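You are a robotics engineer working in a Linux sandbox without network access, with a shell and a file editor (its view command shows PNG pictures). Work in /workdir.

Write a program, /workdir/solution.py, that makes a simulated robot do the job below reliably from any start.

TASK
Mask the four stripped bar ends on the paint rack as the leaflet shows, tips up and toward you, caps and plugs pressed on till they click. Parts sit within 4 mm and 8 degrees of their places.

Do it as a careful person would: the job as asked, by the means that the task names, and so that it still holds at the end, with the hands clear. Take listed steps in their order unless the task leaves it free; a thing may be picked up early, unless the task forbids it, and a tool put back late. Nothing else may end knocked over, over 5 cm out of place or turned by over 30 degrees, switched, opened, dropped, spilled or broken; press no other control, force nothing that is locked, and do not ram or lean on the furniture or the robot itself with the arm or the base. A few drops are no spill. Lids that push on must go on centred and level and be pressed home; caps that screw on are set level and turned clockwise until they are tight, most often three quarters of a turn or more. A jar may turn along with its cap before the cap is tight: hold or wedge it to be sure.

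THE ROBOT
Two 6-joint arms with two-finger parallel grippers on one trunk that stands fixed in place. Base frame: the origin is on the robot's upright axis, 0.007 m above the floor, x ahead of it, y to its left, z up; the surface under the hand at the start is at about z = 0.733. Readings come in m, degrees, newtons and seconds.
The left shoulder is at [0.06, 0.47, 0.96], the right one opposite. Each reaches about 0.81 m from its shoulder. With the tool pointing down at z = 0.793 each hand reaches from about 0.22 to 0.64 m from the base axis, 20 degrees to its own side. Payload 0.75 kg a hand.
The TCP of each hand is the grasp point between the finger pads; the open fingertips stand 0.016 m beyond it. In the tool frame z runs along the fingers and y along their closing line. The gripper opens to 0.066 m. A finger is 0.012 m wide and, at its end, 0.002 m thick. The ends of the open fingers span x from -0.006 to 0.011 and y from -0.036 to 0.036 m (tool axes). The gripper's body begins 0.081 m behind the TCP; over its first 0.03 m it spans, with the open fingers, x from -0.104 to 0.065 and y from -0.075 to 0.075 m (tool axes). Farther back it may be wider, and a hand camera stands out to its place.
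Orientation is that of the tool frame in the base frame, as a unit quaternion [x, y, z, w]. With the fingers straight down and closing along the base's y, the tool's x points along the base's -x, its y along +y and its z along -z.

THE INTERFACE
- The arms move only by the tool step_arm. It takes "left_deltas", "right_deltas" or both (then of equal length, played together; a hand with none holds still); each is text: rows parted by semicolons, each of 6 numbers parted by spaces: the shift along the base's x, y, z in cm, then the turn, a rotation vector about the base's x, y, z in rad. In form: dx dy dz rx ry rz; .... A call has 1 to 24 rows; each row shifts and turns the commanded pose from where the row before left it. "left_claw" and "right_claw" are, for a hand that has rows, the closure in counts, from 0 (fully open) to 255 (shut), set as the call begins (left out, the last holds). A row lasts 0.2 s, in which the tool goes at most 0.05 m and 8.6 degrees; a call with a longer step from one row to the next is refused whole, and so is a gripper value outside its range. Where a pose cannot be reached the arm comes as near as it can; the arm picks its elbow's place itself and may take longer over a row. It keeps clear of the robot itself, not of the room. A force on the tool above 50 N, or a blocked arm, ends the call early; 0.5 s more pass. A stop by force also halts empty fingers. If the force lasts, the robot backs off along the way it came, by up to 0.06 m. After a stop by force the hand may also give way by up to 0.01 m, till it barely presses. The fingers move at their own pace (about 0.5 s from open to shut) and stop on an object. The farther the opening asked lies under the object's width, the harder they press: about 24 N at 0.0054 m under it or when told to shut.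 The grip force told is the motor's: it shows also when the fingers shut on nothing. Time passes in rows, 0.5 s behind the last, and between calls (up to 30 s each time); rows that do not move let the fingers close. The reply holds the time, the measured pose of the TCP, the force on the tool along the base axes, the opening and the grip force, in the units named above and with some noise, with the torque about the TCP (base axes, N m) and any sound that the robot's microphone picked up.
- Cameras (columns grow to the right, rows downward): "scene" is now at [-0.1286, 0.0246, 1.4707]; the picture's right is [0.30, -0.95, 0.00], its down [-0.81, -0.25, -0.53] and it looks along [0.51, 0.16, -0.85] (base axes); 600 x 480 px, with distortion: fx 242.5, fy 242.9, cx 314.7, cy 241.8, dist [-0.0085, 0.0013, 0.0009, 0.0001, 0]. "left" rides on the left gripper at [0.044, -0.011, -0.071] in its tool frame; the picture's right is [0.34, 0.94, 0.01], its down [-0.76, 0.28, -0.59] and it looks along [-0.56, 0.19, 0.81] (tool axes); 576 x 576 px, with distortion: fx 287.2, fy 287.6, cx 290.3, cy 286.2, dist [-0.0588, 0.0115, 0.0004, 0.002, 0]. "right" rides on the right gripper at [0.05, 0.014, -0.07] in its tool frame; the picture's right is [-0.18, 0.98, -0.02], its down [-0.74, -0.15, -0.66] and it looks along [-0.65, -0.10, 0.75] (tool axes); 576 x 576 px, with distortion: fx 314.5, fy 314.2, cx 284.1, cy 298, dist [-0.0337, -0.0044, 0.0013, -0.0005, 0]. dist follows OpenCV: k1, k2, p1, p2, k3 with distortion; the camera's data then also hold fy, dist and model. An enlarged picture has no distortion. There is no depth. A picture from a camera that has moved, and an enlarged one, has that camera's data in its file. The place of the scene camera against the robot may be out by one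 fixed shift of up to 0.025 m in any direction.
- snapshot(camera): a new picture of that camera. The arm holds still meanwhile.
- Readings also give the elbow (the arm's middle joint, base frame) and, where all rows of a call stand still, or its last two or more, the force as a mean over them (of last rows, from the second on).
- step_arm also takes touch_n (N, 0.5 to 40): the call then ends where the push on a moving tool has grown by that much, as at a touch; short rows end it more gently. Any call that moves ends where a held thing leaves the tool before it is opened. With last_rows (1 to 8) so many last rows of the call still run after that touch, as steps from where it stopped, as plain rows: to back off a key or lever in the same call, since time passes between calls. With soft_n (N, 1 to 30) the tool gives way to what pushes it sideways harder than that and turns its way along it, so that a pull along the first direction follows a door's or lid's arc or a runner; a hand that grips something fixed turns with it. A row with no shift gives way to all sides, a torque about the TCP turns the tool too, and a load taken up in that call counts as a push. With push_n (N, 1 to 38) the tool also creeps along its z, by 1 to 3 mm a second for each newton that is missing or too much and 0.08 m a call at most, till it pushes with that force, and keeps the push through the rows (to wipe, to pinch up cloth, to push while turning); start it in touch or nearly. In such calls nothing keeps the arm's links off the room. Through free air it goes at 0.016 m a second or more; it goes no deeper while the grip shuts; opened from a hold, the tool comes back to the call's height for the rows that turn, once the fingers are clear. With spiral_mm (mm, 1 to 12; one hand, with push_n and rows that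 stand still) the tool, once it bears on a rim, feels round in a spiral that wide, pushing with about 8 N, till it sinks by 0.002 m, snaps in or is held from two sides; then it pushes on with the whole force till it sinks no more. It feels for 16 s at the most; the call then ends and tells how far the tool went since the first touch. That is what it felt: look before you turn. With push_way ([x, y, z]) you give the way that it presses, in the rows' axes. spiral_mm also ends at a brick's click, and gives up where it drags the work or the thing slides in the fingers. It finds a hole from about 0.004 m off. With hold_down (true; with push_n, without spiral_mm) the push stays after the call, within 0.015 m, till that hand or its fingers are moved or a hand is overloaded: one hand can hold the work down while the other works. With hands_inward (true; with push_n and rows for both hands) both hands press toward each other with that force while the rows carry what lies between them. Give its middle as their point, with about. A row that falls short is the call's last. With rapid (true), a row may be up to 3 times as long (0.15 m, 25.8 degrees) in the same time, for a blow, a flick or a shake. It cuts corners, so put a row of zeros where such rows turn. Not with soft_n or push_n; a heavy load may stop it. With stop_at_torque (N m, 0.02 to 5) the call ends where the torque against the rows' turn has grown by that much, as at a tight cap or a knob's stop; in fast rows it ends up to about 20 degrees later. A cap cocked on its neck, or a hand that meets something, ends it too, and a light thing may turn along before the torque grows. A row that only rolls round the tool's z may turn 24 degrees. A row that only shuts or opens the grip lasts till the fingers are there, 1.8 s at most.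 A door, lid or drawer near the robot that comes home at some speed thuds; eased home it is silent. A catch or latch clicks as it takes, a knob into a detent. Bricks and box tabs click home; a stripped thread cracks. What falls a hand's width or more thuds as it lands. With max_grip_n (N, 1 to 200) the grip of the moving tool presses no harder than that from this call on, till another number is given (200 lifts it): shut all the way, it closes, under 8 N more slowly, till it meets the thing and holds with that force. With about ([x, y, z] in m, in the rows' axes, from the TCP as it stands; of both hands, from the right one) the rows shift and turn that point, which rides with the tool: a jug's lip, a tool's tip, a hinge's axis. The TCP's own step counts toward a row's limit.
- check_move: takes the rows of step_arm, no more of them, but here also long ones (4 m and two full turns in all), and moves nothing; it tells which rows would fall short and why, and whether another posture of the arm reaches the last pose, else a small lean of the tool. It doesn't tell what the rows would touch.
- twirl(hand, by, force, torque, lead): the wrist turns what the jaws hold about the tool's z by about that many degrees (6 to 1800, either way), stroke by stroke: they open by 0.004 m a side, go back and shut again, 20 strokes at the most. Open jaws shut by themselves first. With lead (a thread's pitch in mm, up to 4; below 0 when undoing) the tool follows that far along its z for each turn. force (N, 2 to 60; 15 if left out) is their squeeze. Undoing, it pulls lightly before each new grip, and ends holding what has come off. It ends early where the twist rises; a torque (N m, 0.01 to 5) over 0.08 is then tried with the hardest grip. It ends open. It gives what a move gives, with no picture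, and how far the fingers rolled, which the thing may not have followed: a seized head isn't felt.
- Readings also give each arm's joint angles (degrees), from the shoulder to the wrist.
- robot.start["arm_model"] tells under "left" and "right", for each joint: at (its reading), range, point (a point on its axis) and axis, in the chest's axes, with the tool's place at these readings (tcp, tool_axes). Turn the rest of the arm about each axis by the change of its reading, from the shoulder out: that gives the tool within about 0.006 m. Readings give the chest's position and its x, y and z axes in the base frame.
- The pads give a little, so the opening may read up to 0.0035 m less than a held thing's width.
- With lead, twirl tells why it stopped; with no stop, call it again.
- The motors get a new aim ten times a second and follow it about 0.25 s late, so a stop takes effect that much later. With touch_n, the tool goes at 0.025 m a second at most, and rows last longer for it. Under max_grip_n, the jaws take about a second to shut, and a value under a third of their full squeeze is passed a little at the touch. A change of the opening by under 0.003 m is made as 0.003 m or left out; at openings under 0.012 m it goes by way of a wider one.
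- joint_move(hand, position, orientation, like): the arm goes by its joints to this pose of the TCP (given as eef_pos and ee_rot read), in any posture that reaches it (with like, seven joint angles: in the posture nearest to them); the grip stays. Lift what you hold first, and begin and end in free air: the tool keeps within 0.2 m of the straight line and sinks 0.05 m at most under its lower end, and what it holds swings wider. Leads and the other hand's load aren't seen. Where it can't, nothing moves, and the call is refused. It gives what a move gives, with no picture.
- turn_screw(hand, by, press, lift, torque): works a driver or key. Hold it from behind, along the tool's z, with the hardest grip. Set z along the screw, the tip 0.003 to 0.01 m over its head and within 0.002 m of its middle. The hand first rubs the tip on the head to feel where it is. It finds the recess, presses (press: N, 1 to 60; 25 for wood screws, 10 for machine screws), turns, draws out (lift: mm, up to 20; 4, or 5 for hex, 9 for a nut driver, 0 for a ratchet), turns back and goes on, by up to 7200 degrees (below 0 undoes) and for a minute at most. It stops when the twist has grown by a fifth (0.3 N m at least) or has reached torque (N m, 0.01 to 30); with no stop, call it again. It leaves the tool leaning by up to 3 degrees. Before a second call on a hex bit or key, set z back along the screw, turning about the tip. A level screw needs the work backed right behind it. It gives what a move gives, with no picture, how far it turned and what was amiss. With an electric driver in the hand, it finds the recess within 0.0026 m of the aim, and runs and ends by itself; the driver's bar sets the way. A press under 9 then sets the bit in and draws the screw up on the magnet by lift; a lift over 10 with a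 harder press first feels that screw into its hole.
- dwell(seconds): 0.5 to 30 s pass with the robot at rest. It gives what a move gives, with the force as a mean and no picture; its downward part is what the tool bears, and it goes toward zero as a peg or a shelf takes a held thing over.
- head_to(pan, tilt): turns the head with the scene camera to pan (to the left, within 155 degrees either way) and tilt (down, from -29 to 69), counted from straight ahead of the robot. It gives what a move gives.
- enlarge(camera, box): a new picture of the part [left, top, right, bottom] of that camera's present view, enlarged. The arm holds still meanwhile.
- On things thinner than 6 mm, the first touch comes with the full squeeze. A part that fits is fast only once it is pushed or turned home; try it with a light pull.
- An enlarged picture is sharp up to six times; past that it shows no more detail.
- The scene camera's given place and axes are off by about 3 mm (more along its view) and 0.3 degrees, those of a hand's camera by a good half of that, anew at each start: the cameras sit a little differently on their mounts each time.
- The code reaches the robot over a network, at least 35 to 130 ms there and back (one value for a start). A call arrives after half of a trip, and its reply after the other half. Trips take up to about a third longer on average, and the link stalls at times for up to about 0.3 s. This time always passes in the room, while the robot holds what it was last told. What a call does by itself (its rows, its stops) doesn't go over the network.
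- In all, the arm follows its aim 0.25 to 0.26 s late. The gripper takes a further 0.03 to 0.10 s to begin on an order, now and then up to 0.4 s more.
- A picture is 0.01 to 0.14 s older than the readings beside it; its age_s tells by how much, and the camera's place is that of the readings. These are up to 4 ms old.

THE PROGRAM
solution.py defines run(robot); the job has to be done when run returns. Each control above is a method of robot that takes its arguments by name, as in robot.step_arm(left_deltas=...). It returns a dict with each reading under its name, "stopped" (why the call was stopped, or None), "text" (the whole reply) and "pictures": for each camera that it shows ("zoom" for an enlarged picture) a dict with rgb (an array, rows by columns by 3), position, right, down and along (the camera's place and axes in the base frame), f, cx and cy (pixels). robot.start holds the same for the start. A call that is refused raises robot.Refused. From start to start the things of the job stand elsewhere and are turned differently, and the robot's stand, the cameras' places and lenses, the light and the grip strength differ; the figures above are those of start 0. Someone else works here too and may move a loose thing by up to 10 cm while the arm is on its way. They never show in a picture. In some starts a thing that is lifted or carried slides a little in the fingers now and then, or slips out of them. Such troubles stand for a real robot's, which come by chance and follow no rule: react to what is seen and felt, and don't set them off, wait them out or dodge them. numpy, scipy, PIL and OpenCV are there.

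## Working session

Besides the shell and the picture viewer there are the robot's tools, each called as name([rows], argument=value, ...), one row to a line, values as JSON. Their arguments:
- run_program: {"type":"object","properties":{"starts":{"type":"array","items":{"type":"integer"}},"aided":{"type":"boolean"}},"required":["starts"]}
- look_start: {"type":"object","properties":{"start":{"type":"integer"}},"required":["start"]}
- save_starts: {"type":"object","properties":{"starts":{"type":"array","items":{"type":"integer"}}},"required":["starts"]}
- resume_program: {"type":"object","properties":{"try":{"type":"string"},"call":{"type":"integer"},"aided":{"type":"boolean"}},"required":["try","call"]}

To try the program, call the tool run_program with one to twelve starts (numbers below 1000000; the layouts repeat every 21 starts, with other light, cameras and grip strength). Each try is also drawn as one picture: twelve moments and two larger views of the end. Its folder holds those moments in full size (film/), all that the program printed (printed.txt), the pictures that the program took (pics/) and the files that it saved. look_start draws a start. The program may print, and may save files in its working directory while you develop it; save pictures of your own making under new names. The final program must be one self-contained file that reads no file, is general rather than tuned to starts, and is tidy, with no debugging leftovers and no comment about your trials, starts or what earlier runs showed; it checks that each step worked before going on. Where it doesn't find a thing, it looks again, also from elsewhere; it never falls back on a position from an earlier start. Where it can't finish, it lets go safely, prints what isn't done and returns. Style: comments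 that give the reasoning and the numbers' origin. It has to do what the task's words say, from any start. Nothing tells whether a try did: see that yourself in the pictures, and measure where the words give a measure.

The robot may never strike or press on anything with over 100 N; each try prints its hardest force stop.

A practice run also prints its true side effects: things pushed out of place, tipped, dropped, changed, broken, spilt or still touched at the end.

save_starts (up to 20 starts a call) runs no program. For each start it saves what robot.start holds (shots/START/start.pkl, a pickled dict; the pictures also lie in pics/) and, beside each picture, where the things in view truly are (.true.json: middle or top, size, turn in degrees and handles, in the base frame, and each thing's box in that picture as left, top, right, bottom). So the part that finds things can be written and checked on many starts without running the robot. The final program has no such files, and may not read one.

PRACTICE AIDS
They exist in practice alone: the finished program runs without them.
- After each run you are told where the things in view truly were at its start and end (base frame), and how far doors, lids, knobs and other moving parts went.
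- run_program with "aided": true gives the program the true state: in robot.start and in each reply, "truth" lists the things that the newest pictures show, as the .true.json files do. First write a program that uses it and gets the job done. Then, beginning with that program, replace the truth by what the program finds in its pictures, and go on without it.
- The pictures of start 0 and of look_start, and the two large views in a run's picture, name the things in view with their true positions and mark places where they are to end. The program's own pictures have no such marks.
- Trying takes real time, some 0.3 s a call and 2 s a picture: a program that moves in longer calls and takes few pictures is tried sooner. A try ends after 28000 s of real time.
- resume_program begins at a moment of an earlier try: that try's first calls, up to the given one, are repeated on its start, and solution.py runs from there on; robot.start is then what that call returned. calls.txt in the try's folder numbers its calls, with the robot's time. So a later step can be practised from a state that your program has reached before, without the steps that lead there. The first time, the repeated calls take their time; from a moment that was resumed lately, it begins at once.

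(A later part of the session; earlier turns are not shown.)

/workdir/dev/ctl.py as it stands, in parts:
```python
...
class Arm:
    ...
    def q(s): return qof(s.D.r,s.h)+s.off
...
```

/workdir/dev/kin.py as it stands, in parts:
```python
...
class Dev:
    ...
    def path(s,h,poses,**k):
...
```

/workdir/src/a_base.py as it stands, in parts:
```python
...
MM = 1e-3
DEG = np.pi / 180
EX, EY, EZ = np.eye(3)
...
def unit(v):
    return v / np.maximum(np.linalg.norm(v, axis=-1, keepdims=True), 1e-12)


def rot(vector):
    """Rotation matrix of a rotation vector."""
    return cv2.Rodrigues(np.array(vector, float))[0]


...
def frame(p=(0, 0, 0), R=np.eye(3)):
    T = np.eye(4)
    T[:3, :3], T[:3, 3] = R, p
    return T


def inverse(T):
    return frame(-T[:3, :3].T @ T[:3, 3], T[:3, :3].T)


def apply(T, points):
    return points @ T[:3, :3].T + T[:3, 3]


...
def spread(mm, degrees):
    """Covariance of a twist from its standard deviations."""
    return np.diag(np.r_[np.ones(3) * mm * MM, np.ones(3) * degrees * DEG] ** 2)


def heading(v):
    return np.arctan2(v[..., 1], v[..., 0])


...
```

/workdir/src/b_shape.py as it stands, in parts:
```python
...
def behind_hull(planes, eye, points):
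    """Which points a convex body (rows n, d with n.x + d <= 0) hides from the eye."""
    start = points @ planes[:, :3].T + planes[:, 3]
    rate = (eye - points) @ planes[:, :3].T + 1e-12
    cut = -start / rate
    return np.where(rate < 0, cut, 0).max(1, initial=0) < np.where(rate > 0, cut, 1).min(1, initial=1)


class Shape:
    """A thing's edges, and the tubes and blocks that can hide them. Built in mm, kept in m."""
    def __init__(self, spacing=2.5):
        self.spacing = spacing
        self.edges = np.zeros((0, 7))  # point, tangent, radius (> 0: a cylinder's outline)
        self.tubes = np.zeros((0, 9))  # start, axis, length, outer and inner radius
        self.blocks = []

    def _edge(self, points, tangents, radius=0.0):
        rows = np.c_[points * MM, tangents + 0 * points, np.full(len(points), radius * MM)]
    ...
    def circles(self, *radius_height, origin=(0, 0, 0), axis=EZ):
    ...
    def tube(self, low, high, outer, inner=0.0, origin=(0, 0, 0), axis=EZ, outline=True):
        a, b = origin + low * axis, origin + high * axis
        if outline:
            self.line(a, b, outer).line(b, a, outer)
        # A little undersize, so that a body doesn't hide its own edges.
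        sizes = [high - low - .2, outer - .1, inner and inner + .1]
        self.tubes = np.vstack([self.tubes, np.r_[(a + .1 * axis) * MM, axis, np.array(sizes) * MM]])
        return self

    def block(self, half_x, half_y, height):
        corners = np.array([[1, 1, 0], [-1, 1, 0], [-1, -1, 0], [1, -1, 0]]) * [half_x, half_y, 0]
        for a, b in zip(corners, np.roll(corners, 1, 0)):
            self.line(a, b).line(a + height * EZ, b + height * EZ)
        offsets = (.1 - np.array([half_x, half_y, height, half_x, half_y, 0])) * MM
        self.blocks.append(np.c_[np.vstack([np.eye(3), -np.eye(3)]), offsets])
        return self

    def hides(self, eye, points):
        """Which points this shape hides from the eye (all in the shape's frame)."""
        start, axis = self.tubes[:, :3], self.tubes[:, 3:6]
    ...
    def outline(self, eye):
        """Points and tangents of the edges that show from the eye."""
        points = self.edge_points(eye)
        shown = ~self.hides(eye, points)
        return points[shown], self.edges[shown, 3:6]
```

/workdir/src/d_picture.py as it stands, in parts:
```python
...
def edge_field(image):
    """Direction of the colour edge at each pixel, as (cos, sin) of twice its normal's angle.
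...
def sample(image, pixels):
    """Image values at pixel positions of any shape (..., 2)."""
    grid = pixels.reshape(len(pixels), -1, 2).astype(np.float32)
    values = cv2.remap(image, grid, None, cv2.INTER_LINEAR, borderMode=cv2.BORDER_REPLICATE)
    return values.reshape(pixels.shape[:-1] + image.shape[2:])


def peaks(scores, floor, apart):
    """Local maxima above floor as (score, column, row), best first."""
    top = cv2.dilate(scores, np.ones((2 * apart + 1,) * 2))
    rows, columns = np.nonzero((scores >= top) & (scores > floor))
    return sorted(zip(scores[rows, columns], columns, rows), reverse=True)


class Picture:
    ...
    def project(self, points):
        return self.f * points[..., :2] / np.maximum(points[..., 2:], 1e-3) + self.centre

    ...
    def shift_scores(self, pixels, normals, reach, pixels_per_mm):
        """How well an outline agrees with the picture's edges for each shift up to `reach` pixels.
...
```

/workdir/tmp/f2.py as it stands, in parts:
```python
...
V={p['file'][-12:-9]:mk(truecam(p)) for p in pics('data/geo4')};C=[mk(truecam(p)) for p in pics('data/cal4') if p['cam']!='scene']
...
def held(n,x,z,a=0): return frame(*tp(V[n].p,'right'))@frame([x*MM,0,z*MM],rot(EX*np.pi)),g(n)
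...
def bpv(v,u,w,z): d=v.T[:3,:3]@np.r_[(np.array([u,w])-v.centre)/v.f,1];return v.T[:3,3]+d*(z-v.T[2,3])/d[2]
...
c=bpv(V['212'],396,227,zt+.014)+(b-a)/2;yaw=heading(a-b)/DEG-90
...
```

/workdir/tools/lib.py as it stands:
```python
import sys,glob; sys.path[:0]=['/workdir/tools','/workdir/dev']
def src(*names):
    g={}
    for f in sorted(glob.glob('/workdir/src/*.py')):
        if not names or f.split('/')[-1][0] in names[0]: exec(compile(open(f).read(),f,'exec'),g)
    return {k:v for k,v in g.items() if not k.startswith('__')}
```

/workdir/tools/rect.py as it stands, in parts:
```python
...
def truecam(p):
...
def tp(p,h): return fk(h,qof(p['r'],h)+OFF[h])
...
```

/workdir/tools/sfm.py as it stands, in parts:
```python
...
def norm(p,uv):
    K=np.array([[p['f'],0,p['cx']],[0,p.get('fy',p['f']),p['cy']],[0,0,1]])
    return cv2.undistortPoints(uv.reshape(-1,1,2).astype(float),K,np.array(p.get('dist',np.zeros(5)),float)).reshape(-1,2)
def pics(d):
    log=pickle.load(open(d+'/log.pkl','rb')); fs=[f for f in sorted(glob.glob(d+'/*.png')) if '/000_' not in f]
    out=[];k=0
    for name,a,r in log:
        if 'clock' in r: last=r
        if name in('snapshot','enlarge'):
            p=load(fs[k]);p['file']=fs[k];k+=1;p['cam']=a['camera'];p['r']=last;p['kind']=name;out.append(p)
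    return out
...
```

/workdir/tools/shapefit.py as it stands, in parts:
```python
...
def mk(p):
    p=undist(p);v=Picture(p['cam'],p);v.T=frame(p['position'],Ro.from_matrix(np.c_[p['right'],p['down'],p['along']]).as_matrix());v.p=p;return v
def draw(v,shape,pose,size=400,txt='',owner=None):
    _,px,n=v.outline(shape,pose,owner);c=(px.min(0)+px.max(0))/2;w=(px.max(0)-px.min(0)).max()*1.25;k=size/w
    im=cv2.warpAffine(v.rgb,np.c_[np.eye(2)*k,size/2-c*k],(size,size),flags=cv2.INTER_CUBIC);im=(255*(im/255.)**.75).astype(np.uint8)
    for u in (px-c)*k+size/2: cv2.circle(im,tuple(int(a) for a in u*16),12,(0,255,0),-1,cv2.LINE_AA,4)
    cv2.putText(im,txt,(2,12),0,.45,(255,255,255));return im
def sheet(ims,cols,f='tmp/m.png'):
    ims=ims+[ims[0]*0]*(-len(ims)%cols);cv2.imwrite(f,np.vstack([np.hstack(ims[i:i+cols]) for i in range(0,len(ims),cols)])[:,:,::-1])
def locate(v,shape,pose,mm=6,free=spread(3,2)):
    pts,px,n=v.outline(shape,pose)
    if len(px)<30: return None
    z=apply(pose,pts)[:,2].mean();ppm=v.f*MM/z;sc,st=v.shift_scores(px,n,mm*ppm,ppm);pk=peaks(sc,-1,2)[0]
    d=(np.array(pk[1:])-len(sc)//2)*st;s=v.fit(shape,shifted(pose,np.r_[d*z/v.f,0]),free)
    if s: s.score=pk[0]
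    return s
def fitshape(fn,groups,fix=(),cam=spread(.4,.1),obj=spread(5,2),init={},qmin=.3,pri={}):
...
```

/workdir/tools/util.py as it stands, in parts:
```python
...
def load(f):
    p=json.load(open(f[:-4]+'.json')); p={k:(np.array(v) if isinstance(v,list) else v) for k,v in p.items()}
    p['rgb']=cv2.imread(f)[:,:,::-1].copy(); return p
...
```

View /workdir/tmp/m.png

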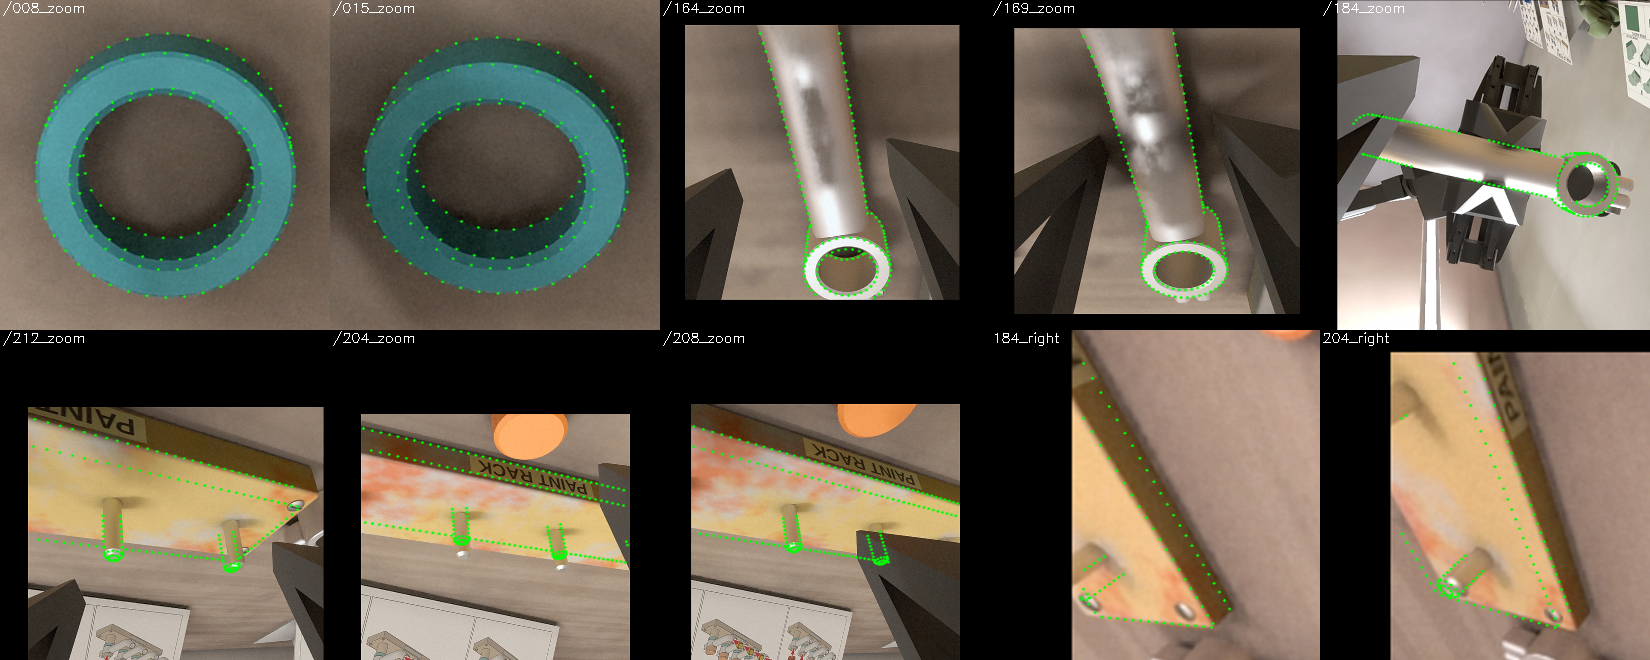

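```bash
cd /workdir; head -11 tmp/f2.py > tmp/f3.py; sed -n 12p tmp/f2.py >> tmp/f3.py; cat >> tmp/f3.py <<'E'
v=V['212'];c0=bpv(v,553,114,zt);hs=np.arange(.01,.025,.0002);h=hs[np.argmin([np.linalg.norm((bpv(v,565,166,zt+h)-c0)[:2]) for h in hs])]
A=bpv(v,164,185,zt+h);B=bpv(v,396,228,zt+h);hs=np.arange(.015,.035,.0002);hp=hs[np.argmin([np.linalg.norm((bpv(v,167,290,zt+h+k)-A)[:2]) for k in hs])];ey=unit(B-A);ex=np.cross(ey,EZ);pit=np.linalg.norm(B-A);c=B-1.5*pit*ey
print(h,hp,pit,c,(c0-c)@ex,(c0-c)@ey,(bpv(v,280,272,zt+h)-c)@ex,heading(ex)/DEG)
ims=[]
sh,i=fitshape(bar,[(on(.5376,-.293,0,179.5),g('164','169'))]+[held(k,-43.5,18) for k in('176','178','180','184')],('R','L','Rb','a','L2','rb'),qmin=.25,init=dict(R=16.03,ri=11,h=23.5,rt=10.7,zt=11.75,L=68.5,Rb=39,a=40.2,L2=25),pri=dict(Rb=10,L=6,L2=6));ims+=i
ims+=fitshape(rack,[(on(c[0],c[1],0,heading(ex)/DEG),g('204','208','212')+C)],init=dict(h=h/MM,pitch=pit/MM,hx=-(c0-c)@ex/MM,hy=(c0-c)@ey/MM,hp=hp/MM),qmin=.2)[1]
sheet(ims,5)
E
export OMP_NUM_THREADS=1; rm tmp/m.png; time python tmp/f3.py 2>&1 | grep -v '\^\^'
```

```text
0.015400000000000014 0.026800000000000032 0.06375653944085394 [ 0.58658451 -0.14325658  0.7572    ] -0.03513474586475735 0.12283459308201272 0.030087588861267348 -11.450775880716545
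bar 6 ri=10.87(0.02) h=22.54(0.05) rt=10.92(0.01) zt=11.38(0.06)
   [ 537.  -292.7  742.4] [-1.5  0. ] 179.6
   [445.9 -31.2 926.8] [-1.1  0.3] -178.2
   [446.7 -32.8 927.4] [-1.1  1.5] -179.9
   [446.6 -21.7 935.7] [ -0.5 -41.1] 179.3
   [445.9 -17.4 938.1] [ -1.  -53.2] 178.5
rack 72 hx=32.48(0.02) hy=121.36(0.04) h=16.48(0.03) pitch=61.03(0.02) rp=3.82(0.01) hp=25.98(0.03) c=1.43(0.02) x0=0.31(0.03)
   [ 582.9 -142.5  743.4] [ 1.  -0.1] -10.8
real	0m5.675s
user	0m5.084s
sys	0m0.700s
```

View /workdir/tmp/m.png

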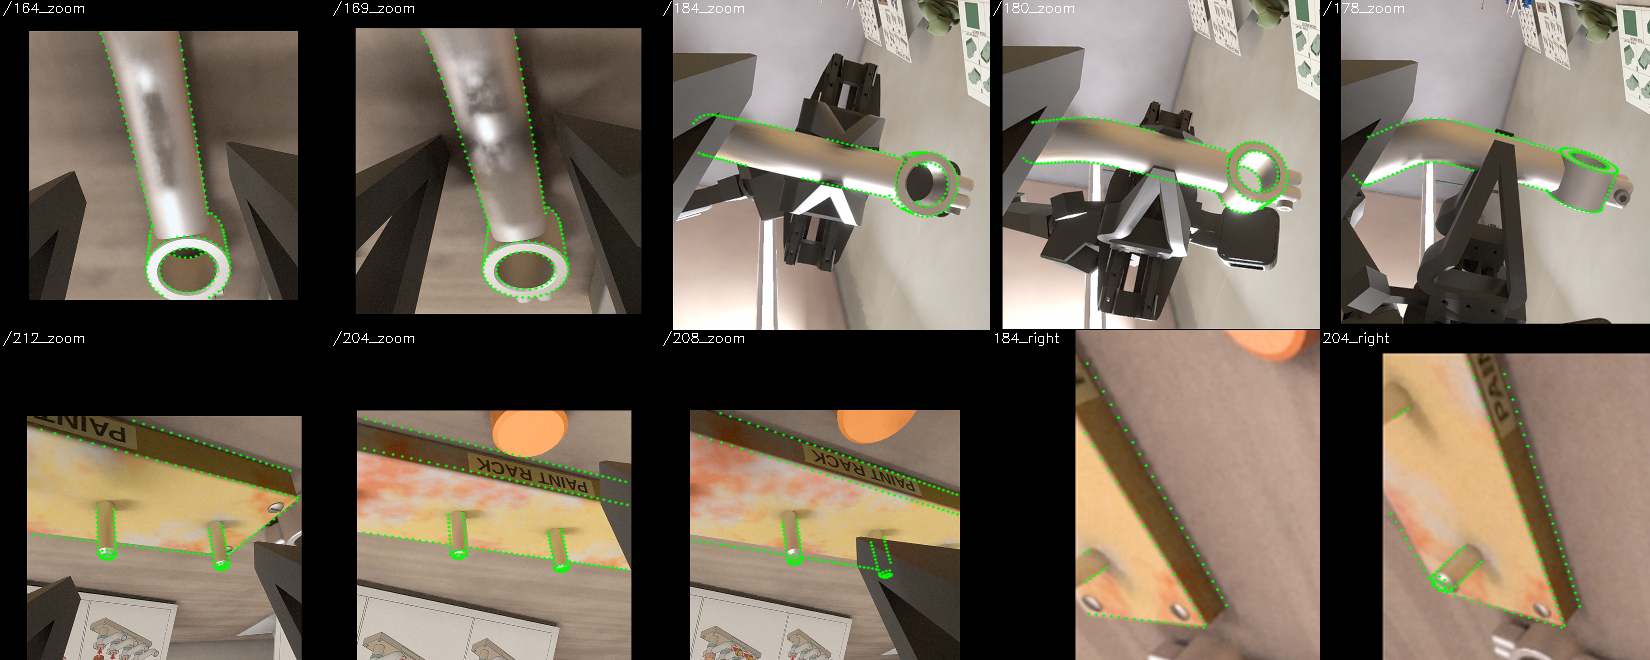

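```bash
cd /workdir
cat >> src/b_shape.py <<'E'
# Typical sizes in mm, measured on close-up pictures. Each part's origin is the middle of the end
# that goes first onto its seat, with z up. Their common scale is estimated anew each time.
RACK_HEIGHT, PIN_PITCH, PIN_HEIGHT = 17.2, 61.0, 25.5
SHOULDER, SPINDLE_HEIGHT, COLLAR_HEIGHT, RING_HEIGHT = 28.8, 70.3, 8.55, 22.8
CAP_HEIGHT, CAP_DEPTH, PLUG_HEIGHT, STEM, HOLDER_HEIGHT, PLUG_PITCH = 15.7, 10.0, 26.4, 10.7, 15.0, 45.0
TUBE_RADIUS, TUBE_HEIGHT, BEND_START, BEND_RADIUS, BEND, TIP_LENGTH = 10.8, 11.6, 68.5, 39.0, 40 * DEG, 25.0
TIP_AXIS = np.array([np.cos(BEND), 0, np.sin(BEND)])


def on_bend(angle):
    return np.array([BEND_START + BEND_RADIUS * np.sin(angle), 0, TUBE_HEIGHT + BEND_RADIUS * (1 - np.cos(angle))])


def pin_foot(number):
    return np.array([0, (number - 1.5) * PIN_PITCH, RACK_HEIGHT])


def make_shapes():
    spindle = Shape().circles((13.6, 0), (13.6, SHOULDER), (10.55, SHOULDER), (10.55, 68.2), (8.8, SPINDLE_HEIGHT))
    spindle.tube(0, SHOULDER, 13.6).tube(SHOULDER, 68.2, 10.55).tube(67, SPINDLE_HEIGHT, 8.8, outline=False)

    collar = Shape().circles((16, .2), (16, 8.35), (11.9, COLLAR_HEIGHT), (11, 7.6), (11, .95), (11.9, 0))
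    collar.tube(.2, 8.35, 16, 11.9).tube(.95, 7.6, 16, 11, outline=False)

    cap = Shape().circles((11.7, 0), (16.05, 0), (16.05, 13.6), (14.6, CAP_HEIGHT))
    cap.tube(0, 13.6, 16.05, 11.7).tube(CAP_DEPTH, CAP_HEIGHT, 14.6, outline=False)

    plug = Shape(2).circles((6.2, 0), (8.2, 1.9), (8.2, STEM), (10.85, STEM), (10.85, 24.9), (9.4, PLUG_HEIGHT))
    plug.tube(1.9, STEM, 8.2).tube(STEM, 24.9, 10.85)
    plug.tube(0, 3, 6.2, outline=False).tube(24, PLUG_HEIGHT, 9.4, outline=False)

    bar = Shape(3).circles((16, 0), (16, RING_HEIGHT), (10.95, RING_HEIGHT), (10.95, 0))
    bar.tube(0, RING_HEIGHT, 16, 10.95).tube(14, BEND_START, TUBE_RADIUS, origin=TUBE_HEIGHT * EZ, axis=EX)
    bend = [on_bend(angle) for angle in np.linspace(0, BEND, 5)]
    for a, b in zip(bend, bend[1:]):
        bar.tube(0, np.linalg.norm(b - a), TUBE_RADIUS, origin=a, axis=unit(b - a))
    bar.tube(0, TIP_LENGTH, TUBE_RADIUS, origin=bend[-1], axis=TIP_AXIS)
    bar.circles((TUBE_RADIUS, TIP_LENGTH), (8.55, TIP_LENGTH), origin=bend[-1], axis=TIP_AXIS)

    rack = Shape(7).block(32.5, 121.5, RACK_HEIGHT)
    rack.spacing = 2.5
    for number in range(4):
        rack.tube(0, PIN_HEIGHT - 1.3, 3.8, origin=pin_foot(number))
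        rack.circles((3.8, PIN_HEIGHT - 1.3), (2.5, PIN_HEIGHT), origin=pin_foot(number))

    holder = Shape(5).block(20, 92, HOLDER_HEIGHT)
    return dict(spindle=spindle, collar=collar, bar=bar, cap=cap, plug=plug, rack=rack, holder=holder)


SHAPES = make_shapes()


E
python - <<'E'
import re
s=open('/workdir/src/b_shape.py').read()
s=s.replace("""        self.blocks = []
""","""        self.blocks = []
        self.skin = np.zeros((0, 3))   # surface points, 2 mm apart at most
""")
s=s.replace("""np.array(sizes) * MM]])
        return self
""","""np.array(sizes) * MM]])
        rings = [(outer, h) for h in steps(low, high, 2)]
        for radius, height in rings + [(r, h) for r in steps(inner, outer, 2)[:-1] for h in (low, high)]:
            angle = steps(0, 2 * np.pi, 2 / max(radius, .1))[1:, None]
            out = np.cos(angle) * np.cross(EY, axis) + np.sin(angle) * EY
            self.skin = np.vstack([self.skin, (origin + height * axis + radius * out) * MM])
        return self
""")
s=s.replace("""offsets])
        return self
""","""offsets])
        top = [(x, y, height) for x in steps(-half_x, half_x, 2) for y in steps(-half_y, half_y, 2)]
        self.skin = np.vstack([self.skin, np.array(top) * MM])
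        return self
""")
open('/workdir/src/b_shape.py','w').write(s)
s=open('/workdir/src/a_base.py').read()
s=s.replace("def heading(v):",'''def steps(first, last, longest):
    """Evenly spaced values from first to last, no farther apart than `longest`."""
    return np.linspace(first, last, int(abs(last - first) / longest) + 2)


def heading(v):''')
open('/workdir/src/a_base.py','w').write(s)
E
cat > tmp/s1.py <<'E'
import sys;sys.path.insert(0,'tools')
from shapefit import *
import json,time
def top_view(tiles,z):
    xs=np.arange(160,840)*MM;ys=np.arange(-600,640)*MM;out=np.zeros((len(xs),len(ys),3),np.uint8);best=np.zeros(out.shape[:2],np.float32)
    for t in tiles:
        Ti=inverse(t.T);K=np.array([[t.f,0,t.centre[0]],[0,t.f,t.centre[1]],[0,0,1]]);H=K@np.c_[Ti[:3,1]*MM,Ti[:3,0]*MM,apply(Ti,np.array([xs[0],ys[0],z]))]
        w=lambda im:cv2.warpPerspective(im,H,(len(ys),len(xs)),flags=cv2.INTER_LINEAR|cv2.WARP_INVERSE_MAP)
        m=w(cv2.distanceTransform(np.pad(np.ones(t.size[::-1]-2,np.uint8),1),cv2.DIST_C,3));k=m>best;out[k]=w(t.rgb)[k];best[k]=m[k]
    return out,xs,ys
ims=[]
for s in range(10):
    T=[mk(dict(load(f),cam='scene')) for f in sorted(glob.glob(f'data/survey{s}/*zoom.png'))];zt=.741;im,xs,ys=top_view(T,zt);C=T[0].T[:3,3];c,sn=edge_field(im)
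    table=np.median(im[120:450,200:1000].reshape(-1,3),0);print(s,'table',table,C.round(3))
    for kind,h,rs,rc in(('collar',8.5,(16,11.5),14),('cap',14,(15.5,),7),('plug',30,(10.3,),5),('spindle',69,(9.8,),4),('bar',22.8,(16,11),13.5)):
        mag=(C[2]-zt)/(C[2]-zt-h*MM);yy,xx=np.mgrid[-20:21,-20:21];a=np.arctan2(yy,xx);w=sum(np.exp(-(np.hypot(xx,yy)-r*mag*1.02)**2/1.5) for r in rs);w/=w.sum()
        sc=cv2.filter2D(c,-1,w*np.cos(2*a))+cv2.filter2D(sn,-1,w*np.sin(2*a));pk=peaks(sc,.3,4);o=[]
        for v,u,r in pk:
            an=np.arange(16)*np.pi/8;col=np.median(sample(im,np.c_[u+rc*mag*np.cos(an),r+rc*mag*np.sin(an)]),0);P=C+(np.array([xs[r],ys[u],zt])-C)/mag;P[2]=zt+(.0048 if kind=='plug' else 0)
            t=min(T,key=lambda t:np.abs(t.project(apply(inverse(t.T),P+[0,0,h/2e3]))/t.size-.5).max());best=None
            for yaw in (np.arange(0,360,5) if kind=='bar' else [0]):
                pose=inverse(t.T)@frame(P,rot(EZ*yaw*DEG));pose[:3,3]/=1.02
                if kind=='bar' and (col.min()<table.max()*.9): continue
                _,px,n=t.outline(SHAPES[kind],pose)
                if len(px)<30: continue
                m=t.shift_scores(px,n,3,1)[0].max()
                if best is None or m>best[0]: best=m,pose
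            if best:
                f=locate(t,SHAPES[kind],best[1],2,spread(30,1.5))
                if f:o.append((f.quality,best[0],v,col))
        o.sort(key=lambda x:-x[0]);print('  ',kind,len(pk),' | '.join('%.2f %.2f %.2f %d,%d,%d'%(a,b,c_,*d) for a,b,c_,d in o[:6]))
    ims.append(cv2.resize(im[::-1,::-1],None,fx=.6,fy=.6,interpolation=cv2.INTER_AREA))
sheet(ims,2)
E
export OMP_NUM_THREADS=1; rm tmp/m.png; time python tmp/s1.py 2>&1 | grep -v '\^\^'
```

```text
0 table [116.  89.  79.] [-0.114  0.     1.483]
   collar 44 0.74 0.90 0.96 78,156,168 | 0.73 0.93 0.96 63,146,158 | 0.73 0.90 0.95 51,126,138 | 0.72 0.90 0.96 77,152,164 | 0.59 0.73 0.90 208,189,190 | 0.59 0.62 0.89 224,207,214
   cap 86 0.83 0.88 0.96 232,108,89 | 0.79 0.88 0.96 224,100,79 | 0.78 0.79 0.91 204,86,62 | 0.78 0.88 0.97 226,103,83 | 0.66 0.88 0.93 54,42,39 | 0.59 0.81 0.99 238,217,212
   plug 137 0.79 0.87 0.92 231,187,63 | 0.76 0.86 0.92 228,184,61 | 0.68 0.84 0.91 227,182,58 | 0.65 0.78 0.91 222,177,55 | 0.61 0.64 0.94 233,173,137 | 0.60 0.55 0.86 212,153,115
   spindle 133 0.81 0.66 0.96 227,171,139 | 0.80 0.70 0.94 232,173,137 | 0.79 0.65 0.87 212,154,115 | 0.78 0.59 0.75 211,153,116 | 0.46 0.32 0.47 120,50,30 | 0.45 0.34 0.92 231,186,63
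   bar 49 0.69 0.65 0.83 156,140,138 | 0.68 0.64 0.88 221,204,210 | 0.57 0.68 0.89 205,186,188 | 0.54 0.59 0.84 156,139,138 | 0.32 0.36 0.64 236,216,210 | 0.27 0.29 0.46 181,138,105
1 table [115.  86.  59.] [-0.114  0.     1.483]
   collar 41 0.79 0.87 0.90 56,118,121 | 0.76 0.89 0.91 65,122,127 | 0.76 0.89 0.90 57,116,119 | 0.75 0.89 0.90 66,124,129 | 0.63 0.65 0.84 217,190,192 | 0.62 0.67 0.82 235,206,210
   cap 73 0.81 0.84 0.93 215,106,66 | 0.80 0.84 0.92 205,96,54 | 0.79 0.86 0.93 213,103,63 | 0.79 0.81 0.93 199,93,52 | 0.67 0.87 0.92 58,44,32 | 0.63 0.84 0.92 45,33,23
   plug 138 0.69 0.84 0.85 199,157,37 | 0.68 0.81 0.85 199,156,35 | 0.66 0.77 0.83 196,153,33 | 0.63 0.75 0.85 192,151,30 | 0.59 0.66 0.88 206,143,108 | 0.59 0.68 0.96 228,163,132
   spindle 137 0.82 0.71 0.96 228,163,131 | 0.74 0.63 0.93 212,148,115 | 0.73 0.57 0.87 205,143,108 | 0.73 0.47 0.82 188,128,93 | 0.44 0.33 0.44 118,59,27 | 0.38 0.38 0.91 67,10,8
   bar 41 0.72 0.53 0.77 164,140,141 | 0.67 0.57 0.70 159,136,135 | 0.64 0.59 0.77 235,207,210 | 0.57 0.56 0.81 218,191,194 | 0.28 0.32 0.56 216,186,186
2 table [123. 114.  90.] [-0.114  0.     1.483]
   collar 43 0.79 0.85 0.88 62,149,150 | 0.79 0.88 0.88 64,151,153 | 0.78 0.87 0.88 76,157,159 | 0.77 0.86 0.88 74,154,157 | 0.62 0.51 0.76 187,185,187 | 0.60 0.55 0.76 190,190,192
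   cap 81 0.89 0.87 0.91 215,113,34 | 0.88 0.87 0.92 214,113,31 | 0.86 0.86 0.90 215,113,34 | 0.86 0.87 0.91 215,112,30 | 0.62 0.84 0.89 47,45,38 | 0.61 0.48 0.70 57,48,38
   plug 124 0.77 0.75 0.76 214,184,65 | 0.74 0.76 0.76 212,181,62 | 0.74 0.78 0.77 214,184,63 | 0.74 0.79 0.77 214,185,66 | 0.60 0.66 0.90 185,157,118 | 0.59 0.63 0.84 189,162,126
   spindle 122 0.85 0.67 0.83 188,161,125 | 0.80 0.58 0.75 163,135,95 | 0.77 0.61 0.92 174,144,100 | 0.60 0.67 0.89 186,157,119 | 0.44 0.40 0.30 185,184,185 | 0.42 0.39 0.89 70,14,4
   bar 42 0.65 0.55 0.71 191,191,192 | 0.64 0.51 0.72 189,188,189 | 0.62 0.51 0.63 146,144,141 | 0.49 0.49 0.64 154,151,149 | 0.38 0.31 0.35 157,150,132 | 0.35 0.33 0.59 198,195,188
3 table [111.  86.  71.] [-0.114  0.     1.483]
   collar 48 0.77 0.90 0.92 63,134,136 | 0.74 0.90 0.92 62,132,134 | 0.73 0.89 0.93 70,138,141 | 0.73 0.89 0.92 68,137,140 | 0.59 0.62 0.84 187,187,181 | 0.58 0.58 0.84 203,204,197
   cap 90 0.86 0.90 0.95 234,105,66 | 0.83 0.89 0.96 235,104,64 | 0.83 0.88 0.95 231,99,60 | 0.81 0.88 0.96 227,98,61 | 0.64 0.85 0.94 44,37,32 | 0.60 0.83 0.93 50,41,34
   plug 146 0.79 0.86 0.86 192,167,25 | 0.76 0.83 0.86 190,164,22 | 0.76 0.85 0.86 192,167,24 | 0.75 0.82 0.85 193,166,20 | 0.59 0.53 0.66 143,139,133 | 0.58 0.68 0.92 190,157,122
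   spindle 146 0.84 0.74 0.95 205,173,138 | 0.77 0.64 0.92 190,156,122 | 0.75 0.68 0.94 193,159,126 | 0.71 0.65 0.93 175,141,108 | 0.48 0.44 0.67 143,140,134 | 0.47 0.29 0.45 129,55,36
   bar 45 0.73 0.62 0.75 158,154,144 | 0.67 0.63 0.80 187,186,181 | 0.66 0.62 0.81 203,204,197 | 0.65 0.56 0.76 151,147,138 | 0.27 0.26 0.31 120,113,107
4 table [128. 108.  93.] [-0.114 -0.     1.483]
   collar 57 0.79 0.93 0.96 79,179,197 | 0.78 0.93 0.94 77,170,187 | 0.75 0.92 0.96 76,173,190 | 0.73 0.90 0.96 82,178,195 | 0.63 0.63 0.89 229,226,227 | 0.60 0.59 0.83 177,169,169
   cap 91 0.88 0.93 0.96 254,146,72 | 0.87 0.93 0.96 254,148,83 | 0.86 0.93 0.96 255,151,86 | 0.86 0.92 0.96 254,149,75 | 0.59 0.83 0.93 56,52,46 | 0.58 0.86 0.96 60,53,50
   plug 167 0.79 0.85 0.84 234,212,75 | 0.78 0.84 0.84 232,210,68 | 0.77 0.82 0.84 232,209,66 | 0.76 0.85 0.84 233,211,71 | 0.62 0.66 0.95 254,208,160 | 0.61 0.67 0.94 253,205,152
   spindle 167 0.88 0.84 0.94 255,224,174 | 0.84 0.84 0.95 253,209,160 | 0.81 0.82 0.91 253,203,150 | 0.80 0.78 0.94 253,206,153 | 0.49 0.43 0.57 146,142,140 | 0.46 0.34 0.46 137,63,35
   bar 53 0.85 0.77 0.86 227,223,224 | 0.79 0.79 0.81 178,169,170 | 0.79 0.82 0.85 239,237,241 | 0.64 0.64 0.78 174,166,163
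5 table [116.  99.  84.] [-0.114 -0.     1.483]
   collar 48 0.75 0.88 0.90 64,144,134 | 0.75 0.87 0.91 69,150,140 | 0.74 0.86 0.91 63,142,132 | 0.72 0.88 0.91 78,158,148 | 0.63 0.62 0.82 221,228,223 | 0.61 0.61 0.83 211,219,213
   cap 79 0.86 0.87 0.89 188,110,53 | 0.85 0.86 0.89 191,111,47 | 0.83 0.85 0.91 187,104,40 | 0.82 0.86 0.91 186,109,49 | 0.62 0.43 0.33 234,236,230 | 0.61 0.88 0.93 45,41,36
   plug 106 0.67 0.78 0.91 217,197,73 | 0.65 0.80 0.87 222,205,81 | 0.64 0.76 0.87 220,201,76 | 0.62 0.78 0.87 221,203,78 | 0.60 0.69 0.96 224,198,152 | 0.58 0.64 0.96 222,197,149
   spindle 106 0.80 0.70 0.96 225,199,153 | 0.76 0.64 0.93 193,167,119 | 0.75 0.62 0.92 182,157,112 | 0.74 0.67 0.96 223,197,149 | 0.38 0.18 0.36 141,142,130 | 0.37 0.23 0.51 63,46,25
   bar 47 0.80 0.60 0.72 143,145,139 | 0.71 0.54 0.73 154,156,149 | 0.70 0.68 0.80 213,218,214 | 0.44 0.52 0.77 222,228,224 | 0.40 0.34 0.60 242,243,238
6 table [107.  87.  74.] [-0.114  0.     1.483]
   collar 59 0.75 0.89 0.93 52,136,150 | 0.74 0.87 0.93 61,135,150 | 0.74 0.89 0.92 52,132,146 | 0.72 0.85 0.92 59,134,150 | 0.59 0.59 0.89 196,197,206 | 0.58 0.61 0.89 190,191,200
   cap 115 0.87 0.80 0.91 185,94,64 | 0.83 0.79 0.91 184,93,61 | 0.83 0.83 0.91 184,92,58 | 0.81 0.75 0.93 182,93,64 | 0.66 0.81 0.89 64,55,49 | 0.60 0.42 0.31 202,201,203
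   plug 170 0.80 0.83 0.92 190,161,33 | 0.79 0.80 0.92 189,160,36 | 0.78 0.83 0.91 189,160,32 | 0.76 0.81 0.91 187,158,30 | 0.58 0.52 0.66 153,155,158 | 0.58 0.57 0.92 176,153,107
   spindle 169 0.83 0.61 0.92 176,152,107 | 0.81 0.56 0.89 169,143,94 | 0.73 0.58 0.90 176,151,105 | 0.58 0.53 0.84 157,132,86 | 0.49 0.43 0.67 153,155,158 | 0.43 0.43 0.35 206,208,217
   bar 57 0.60 0.57 0.88 181,181,188 | 0.59 0.61 0.89 190,191,199 | 0.57 0.56 0.85 153,152,155 | 0.57 0.63 0.85 157,157,160 | 0.52 0.44 0.55 112,103,97 | 0.43 0.47 0.55 111,102,98
7 table [137. 108.  99.] [-0.114  0.     1.483]
   collar 55 0.79 0.93 0.94 54,146,150 | 0.78 0.92 0.94 56,146,151 | 0.77 0.92 0.95 47,138,142 | 0.77 0.93 0.95 54,145,149 | 0.63 0.74 0.89 242,235,253 | 0.61 0.62 0.86 180,171,187
   cap 93 0.88 0.93 0.95 223,100,39 | 0.86 0.93 0.95 222,99,39 | 0.85 0.94 0.95 223,99,40 | 0.84 0.94 0.95 220,99,42 | 0.60 0.87 0.95 60,50,46 | 0.60 0.80 0.97 224,213,224
   plug 147 0.71 0.81 0.88 192,167,47 | 0.68 0.73 0.85 189,164,42 | 0.66 0.79 0.87 192,166,45 | 0.64 0.77 0.88 191,166,44 | 0.64 0.50 0.66 144,135,146 | 0.63 0.65 0.90 198,158,126
   spindle 146 0.84 0.79 0.81 198,157,129 | 0.82 0.85 0.90 198,158,126 | 0.81 0.79 0.86 179,139,106 | 0.74 0.66 0.76 187,147,112 | 0.47 0.28 0.66 144,135,147 | 0.44 0.42 0.86 74,11,7
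   bar 53 0.77 0.65 0.87 185,177,195 | 0.76 0.67 0.82 149,140,149 | 0.75 0.77 0.84 177,169,185 | 0.56 0.62 0.86 243,236,253 | 0.39 0.33 0.59 224,212,223 | 0.27 0.32 0.31 183,155,124
8 table [116.  95.  82.] [-0.114  0.     1.483]
   collar 55 0.77 0.91 0.95 43,127,133 | 0.73 0.91 0.94 53,133,140 | 0.73 0.91 0.92 44,122,128 | 0.69 0.76 0.86 47,123,128 | 0.64 0.82 0.93 224,226,227 | 0.59 0.64 0.91 199,201,209
   cap 121 0.85 0.90 0.91 160,89,36 | 0.82 0.86 0.90 156,86,36 | 0.80 0.85 0.90 157,88,39 | 0.66 0.55 0.62 161,91,39 | 0.58 0.58 0.61 41,41,44 | 0.57 0.75 0.98 210,210,209
   plug 179 0.66 0.76 0.95 215,169,34 | 0.65 0.80 0.94 216,170,35 | 0.65 0.82 0.95 216,170,36 | 0.63 0.83 0.95 216,170,38 | 0.60 0.61 0.93 188,161,113 | 0.58 0.54 0.65 137,136,140
   spindle 175 0.84 0.70 0.90 184,155,112 | 0.82 0.77 0.93 187,160,112 | 0.81 0.75 0.87 169,141,94 | 0.81 0.77 0.91 177,148,100 | 0.49 0.38 0.65 137,136,140 | 0.42 0.41 0.85 66,11,2
   bar 54 0.69 0.64 0.90 157,157,160 | 0.67 0.68 0.88 185,187,193 | 0.56 0.67 0.90 197,200,208 | 0.39 0.54 0.91 222,223,225 | 0.28 0.30 0.31 117,115,118 | 0.27 0.33 0.64 209,209,208
9 table [125. 100.  85.] [-0.114 -0.     1.483]
   collar 48 0.83 0.91 0.93 67,136,129 | 0.77 0.92 0.94 73,142,137 | 0.77 0.92 0.94 71,142,136 | 0.73 0.92 0.93 76,142,136 | 0.62 0.72 0.87 182,171,167 | 0.59 0.61 0.86 168,160,159
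   cap 97 0.86 0.93 0.94 205,107,53 | 0.86 0.93 0.94 204,108,54 | 0.81 0.90 0.94 203,103,45 | 0.71 0.70 0.92 200,99,37 | 0.64 0.78 0.93 38,45,42 | 0.58 0.84 0.94 56,51,44
   plug 152 0.72 0.76 0.85 187,148,54 | 0.70 0.72 0.84 184,146,51 | 0.69 0.77 0.87 186,147,53 | 0.67 0.75 0.88 184,145,51 | 0.60 0.54 0.62 129,120,117 | 0.56 0.62 0.86 175,143,103
   spindle 149 0.84 0.83 0.86 175,143,102 | 0.79 0.78 0.81 159,128,88 | 0.78 0.81 0.88 178,147,110 | 0.78 0.79 0.85 183,152,113 | 0.47 0.36 0.46 109,63,34 | 0.47 0.41 0.63 129,120,117
   bar 46 0.73 0.62 0.83 167,160,158 | 0.72 0.75 0.84 182,171,167 | 0.70 0.76 0.84 168,160,158 | 0.67 0.59 0.74 134,125,119 | 0.28 0.28 0.51 211,199,186
real	0m42.314s
user	0m42.288s
sys	0m0.304s
```

View /workdir/tmp/m.png

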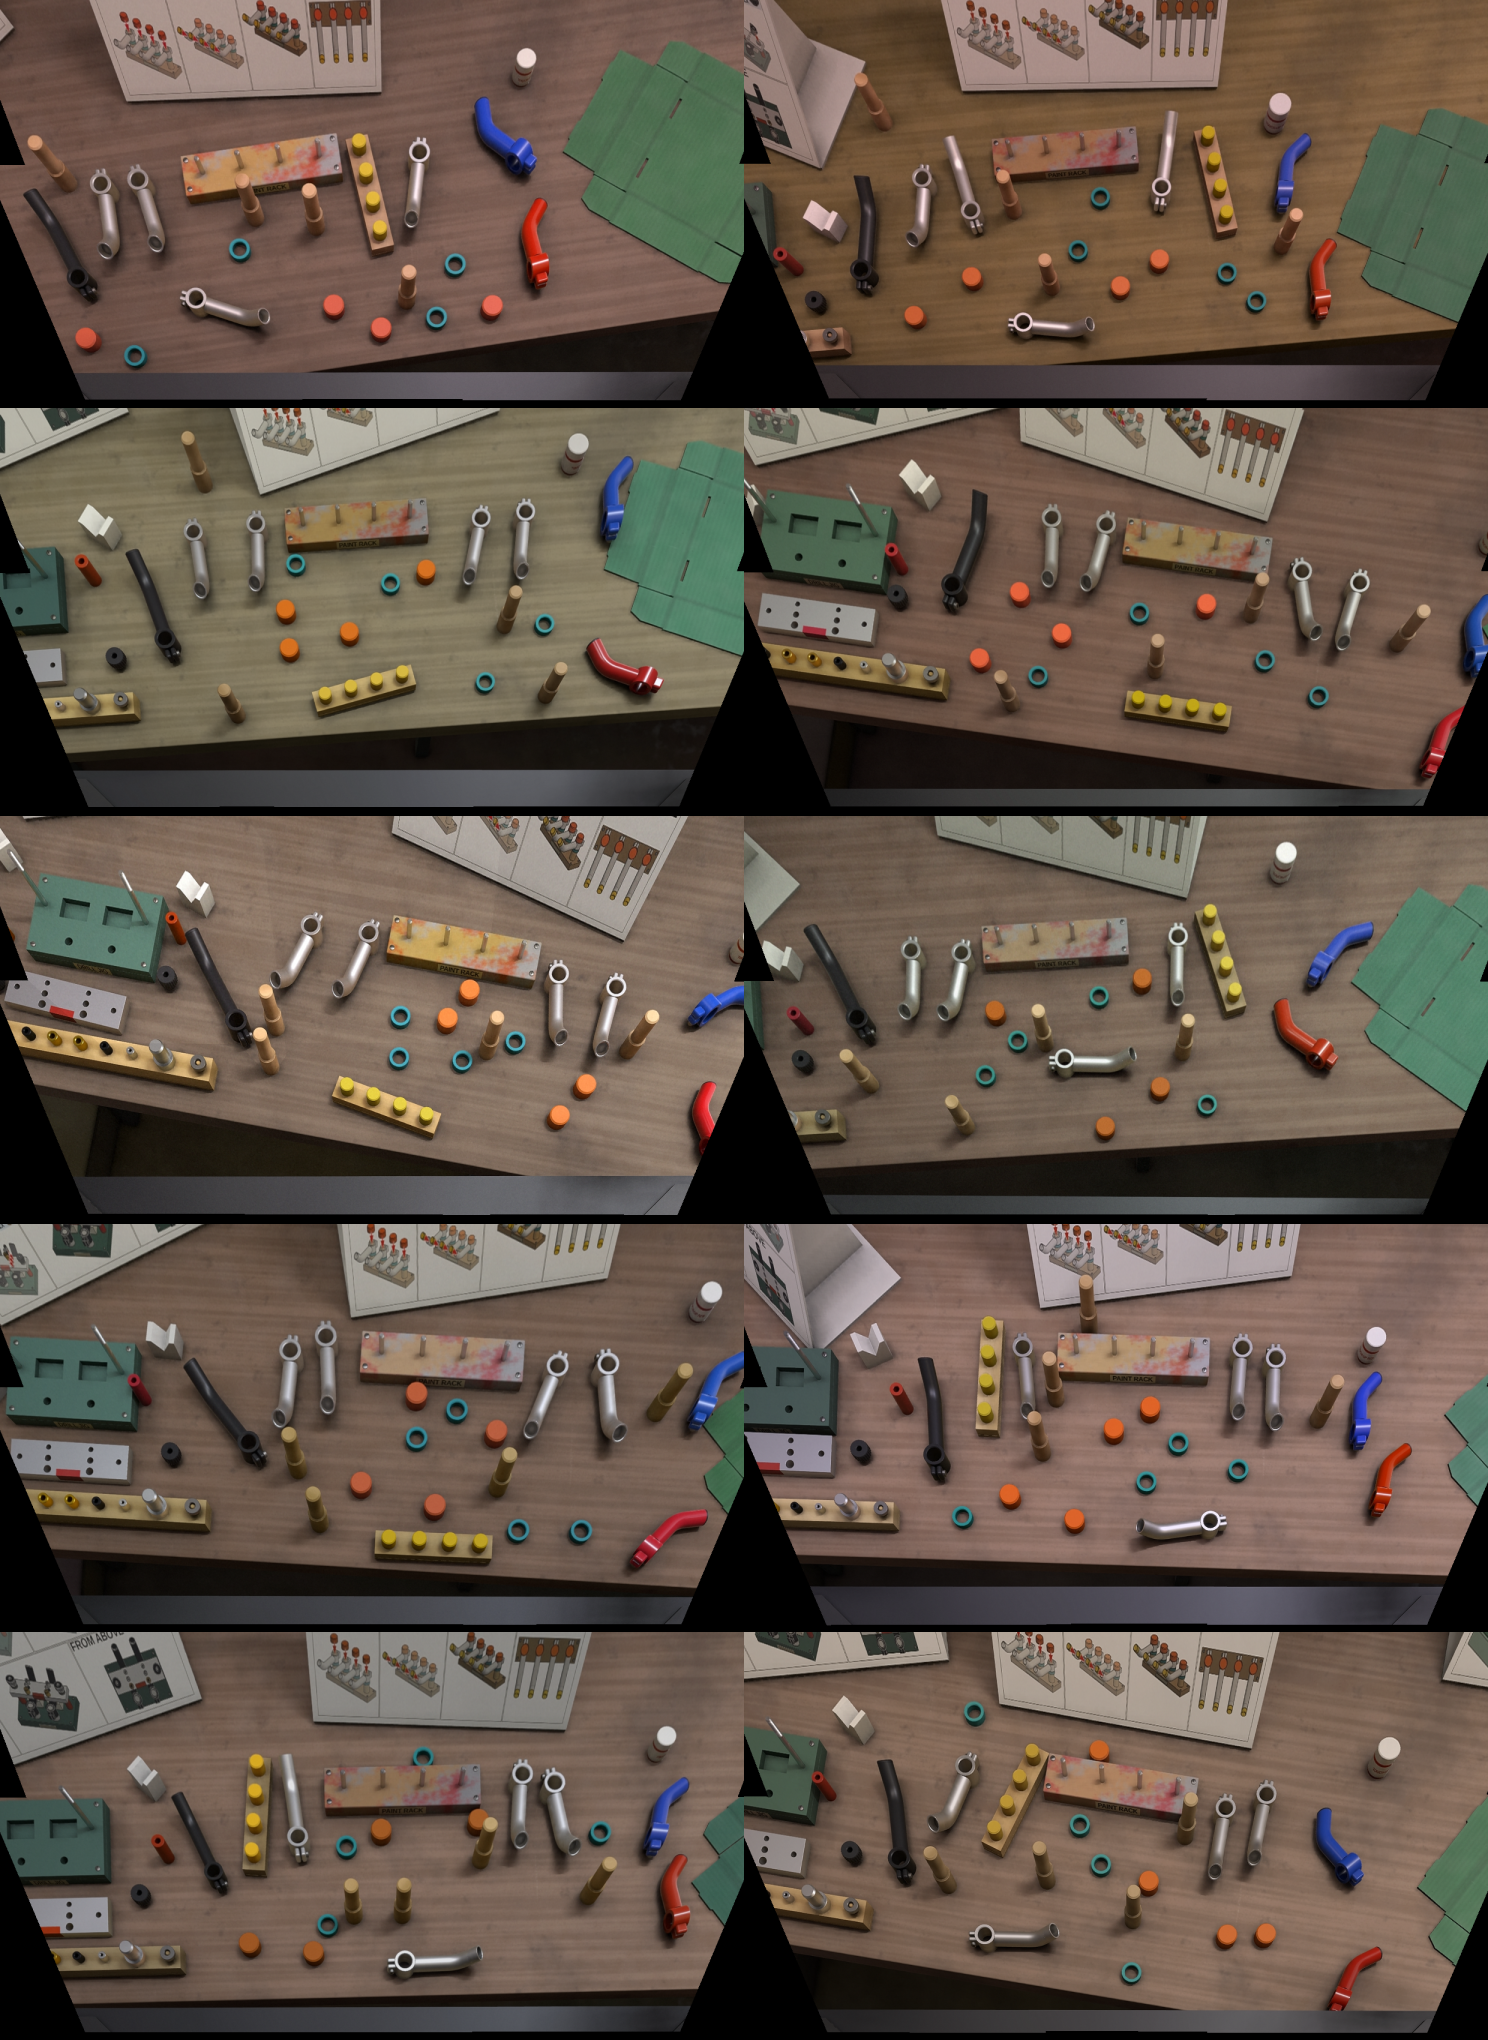

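```bash
cd /workdir; cat > tmp/c.py <<'E'
import sys;sys.path.insert(0,'tools')
from shapefit import *
for d in('geo4','cal4'):
    log=pickle.load(open(f'data/{d}/log.pkl','rb'));P=pics('data/'+d);A=[a for n,a,r in log if n in('snapshot','enlarge')]
    for p,a in list(zip(P,A))[:2]:
        s=load(f'data/{d}/000_{a["camera"]}.png');print(a,p['f'],p['cx'],p['cy'],p['along'],'|',s['f'],s['fy'],s['cx'],s['cy'])
log=pickle.load(open(f'data/geo4/log.pkl','rb'));print([r['left_joint angles'] for n,a,r in log if 'left_deltas' in a][:9]);print(log[20][2]['text']);print(log[20][2].keys())
F=np.array([(x,y,z) for z,xs,ys in((16,(-2.5,10),(0,2)),(-35,(-20,20),(5,25)),(-55,(-26,31),(7,28)),(-75,(-19,22),(7,28))) for x in xs for y in ys])*MM
ims=[]
G=pics('data/geo4');C=pics('data/cal4')
for p in [q for q in G if q['file'][-12:-9] in('096','099','141','019') or q['kind']=='snapshot'][:5]+[C[12],C[-20]]+[q for q in C if q['cam']=='left' and q['r']['left_grip_width']<.05][:1]:
    v=mk(truecam(p));Tc=inverse(frame(*tp(p,p['cam'])))@v.T;w=p['r'][p['cam']+'_grip_width'];uv=np.stack(np.meshgrid(np.arange(576),np.arange(576)),-1).reshape(-1,2);X=apply(Tc,np.c_[(uv-v.centre)/v.f,np.ones(len(uv))]);m=0
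    for sg in(1,-1): m=m|behind_hull(ConvexHull((F+[0,w/2,0])*[1,sg,1]).equations,Tc[:3,3],X)
    im=(255*(v.rgb/255.)**.6).astype(np.uint8);cv2.drawContours(im,cv2.findContours(m.reshape(576,576).astype(np.uint8),1,2)[0],-1,(0,255,0));ims.append(cv2.resize(im,(400,400),interpolation=cv2.INTER_AREA))
sheet(ims,4)
E
export OMP_NUM_THREADS=1; rm tmp/m.png; time python tmp/c.py 2>&1 | grep -v '\^\^'
```

```text
{'camera': 'right', 'box': [177, 120, 384, 326]} 812.7 305.3 448.7 [ 0.5055  0.1924 -0.8411] | 300.6 301.3 286.9 280.5
{'camera': 'right', 'box': [137, 126, 412, 401]} 608.9 313.8 324.2 [ 0.5096  0.1901 -0.8391] | 300.6 301.3 286.9 280.5
{'camera': 'scene'} 268.6 307.6 237.4 [ 0.6426 -0.0014 -0.7662] | 268.6 268.6 307.6 237.4
{'camera': 'scene', 'box': [163, 120, 292, 223]} 1259.0 670.8 545.0 [ 0.6426 -0.0013 -0.7662] | 268.6 268.6 307.6 237.4
[[38.7, -1.9, 0.0, 93.0, 2.7, 88.7, 38.0], [34.3, -12.2, 0.0, 104.3, 3.2, 87.6, 33.5], [37.0, 25.2, 0.0, 98.1, 73.3, 43.5, -102.8], [34.2, 34.1, 0.0, 105.3, 111.8, 56.7, -142.2], [23.0, -7.4, 0.0, 126.8, 71.2, 43.1, -99.7], [37.2, 25.4, 0.0, 97.8, 73.7, 41.8, -103.1], [34.6, 34.7, 0.0, 104.6, 112.4, 56.5, -142.6], [23.1, -7.3, 0.0, 126.5, 70.4, 42.9, -98.5], [36.9, 26.7, 0.0, 99.1, 76.3, 41.6, -107.4]]
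5.97 times; it has an f, cx and cy of its own
dict_keys(['stopped', 'text', '5.97 times; it has an f, cx and cy of its own'])
real	0m6.083s
user	0m5.426s
sys	0m0.659s
```

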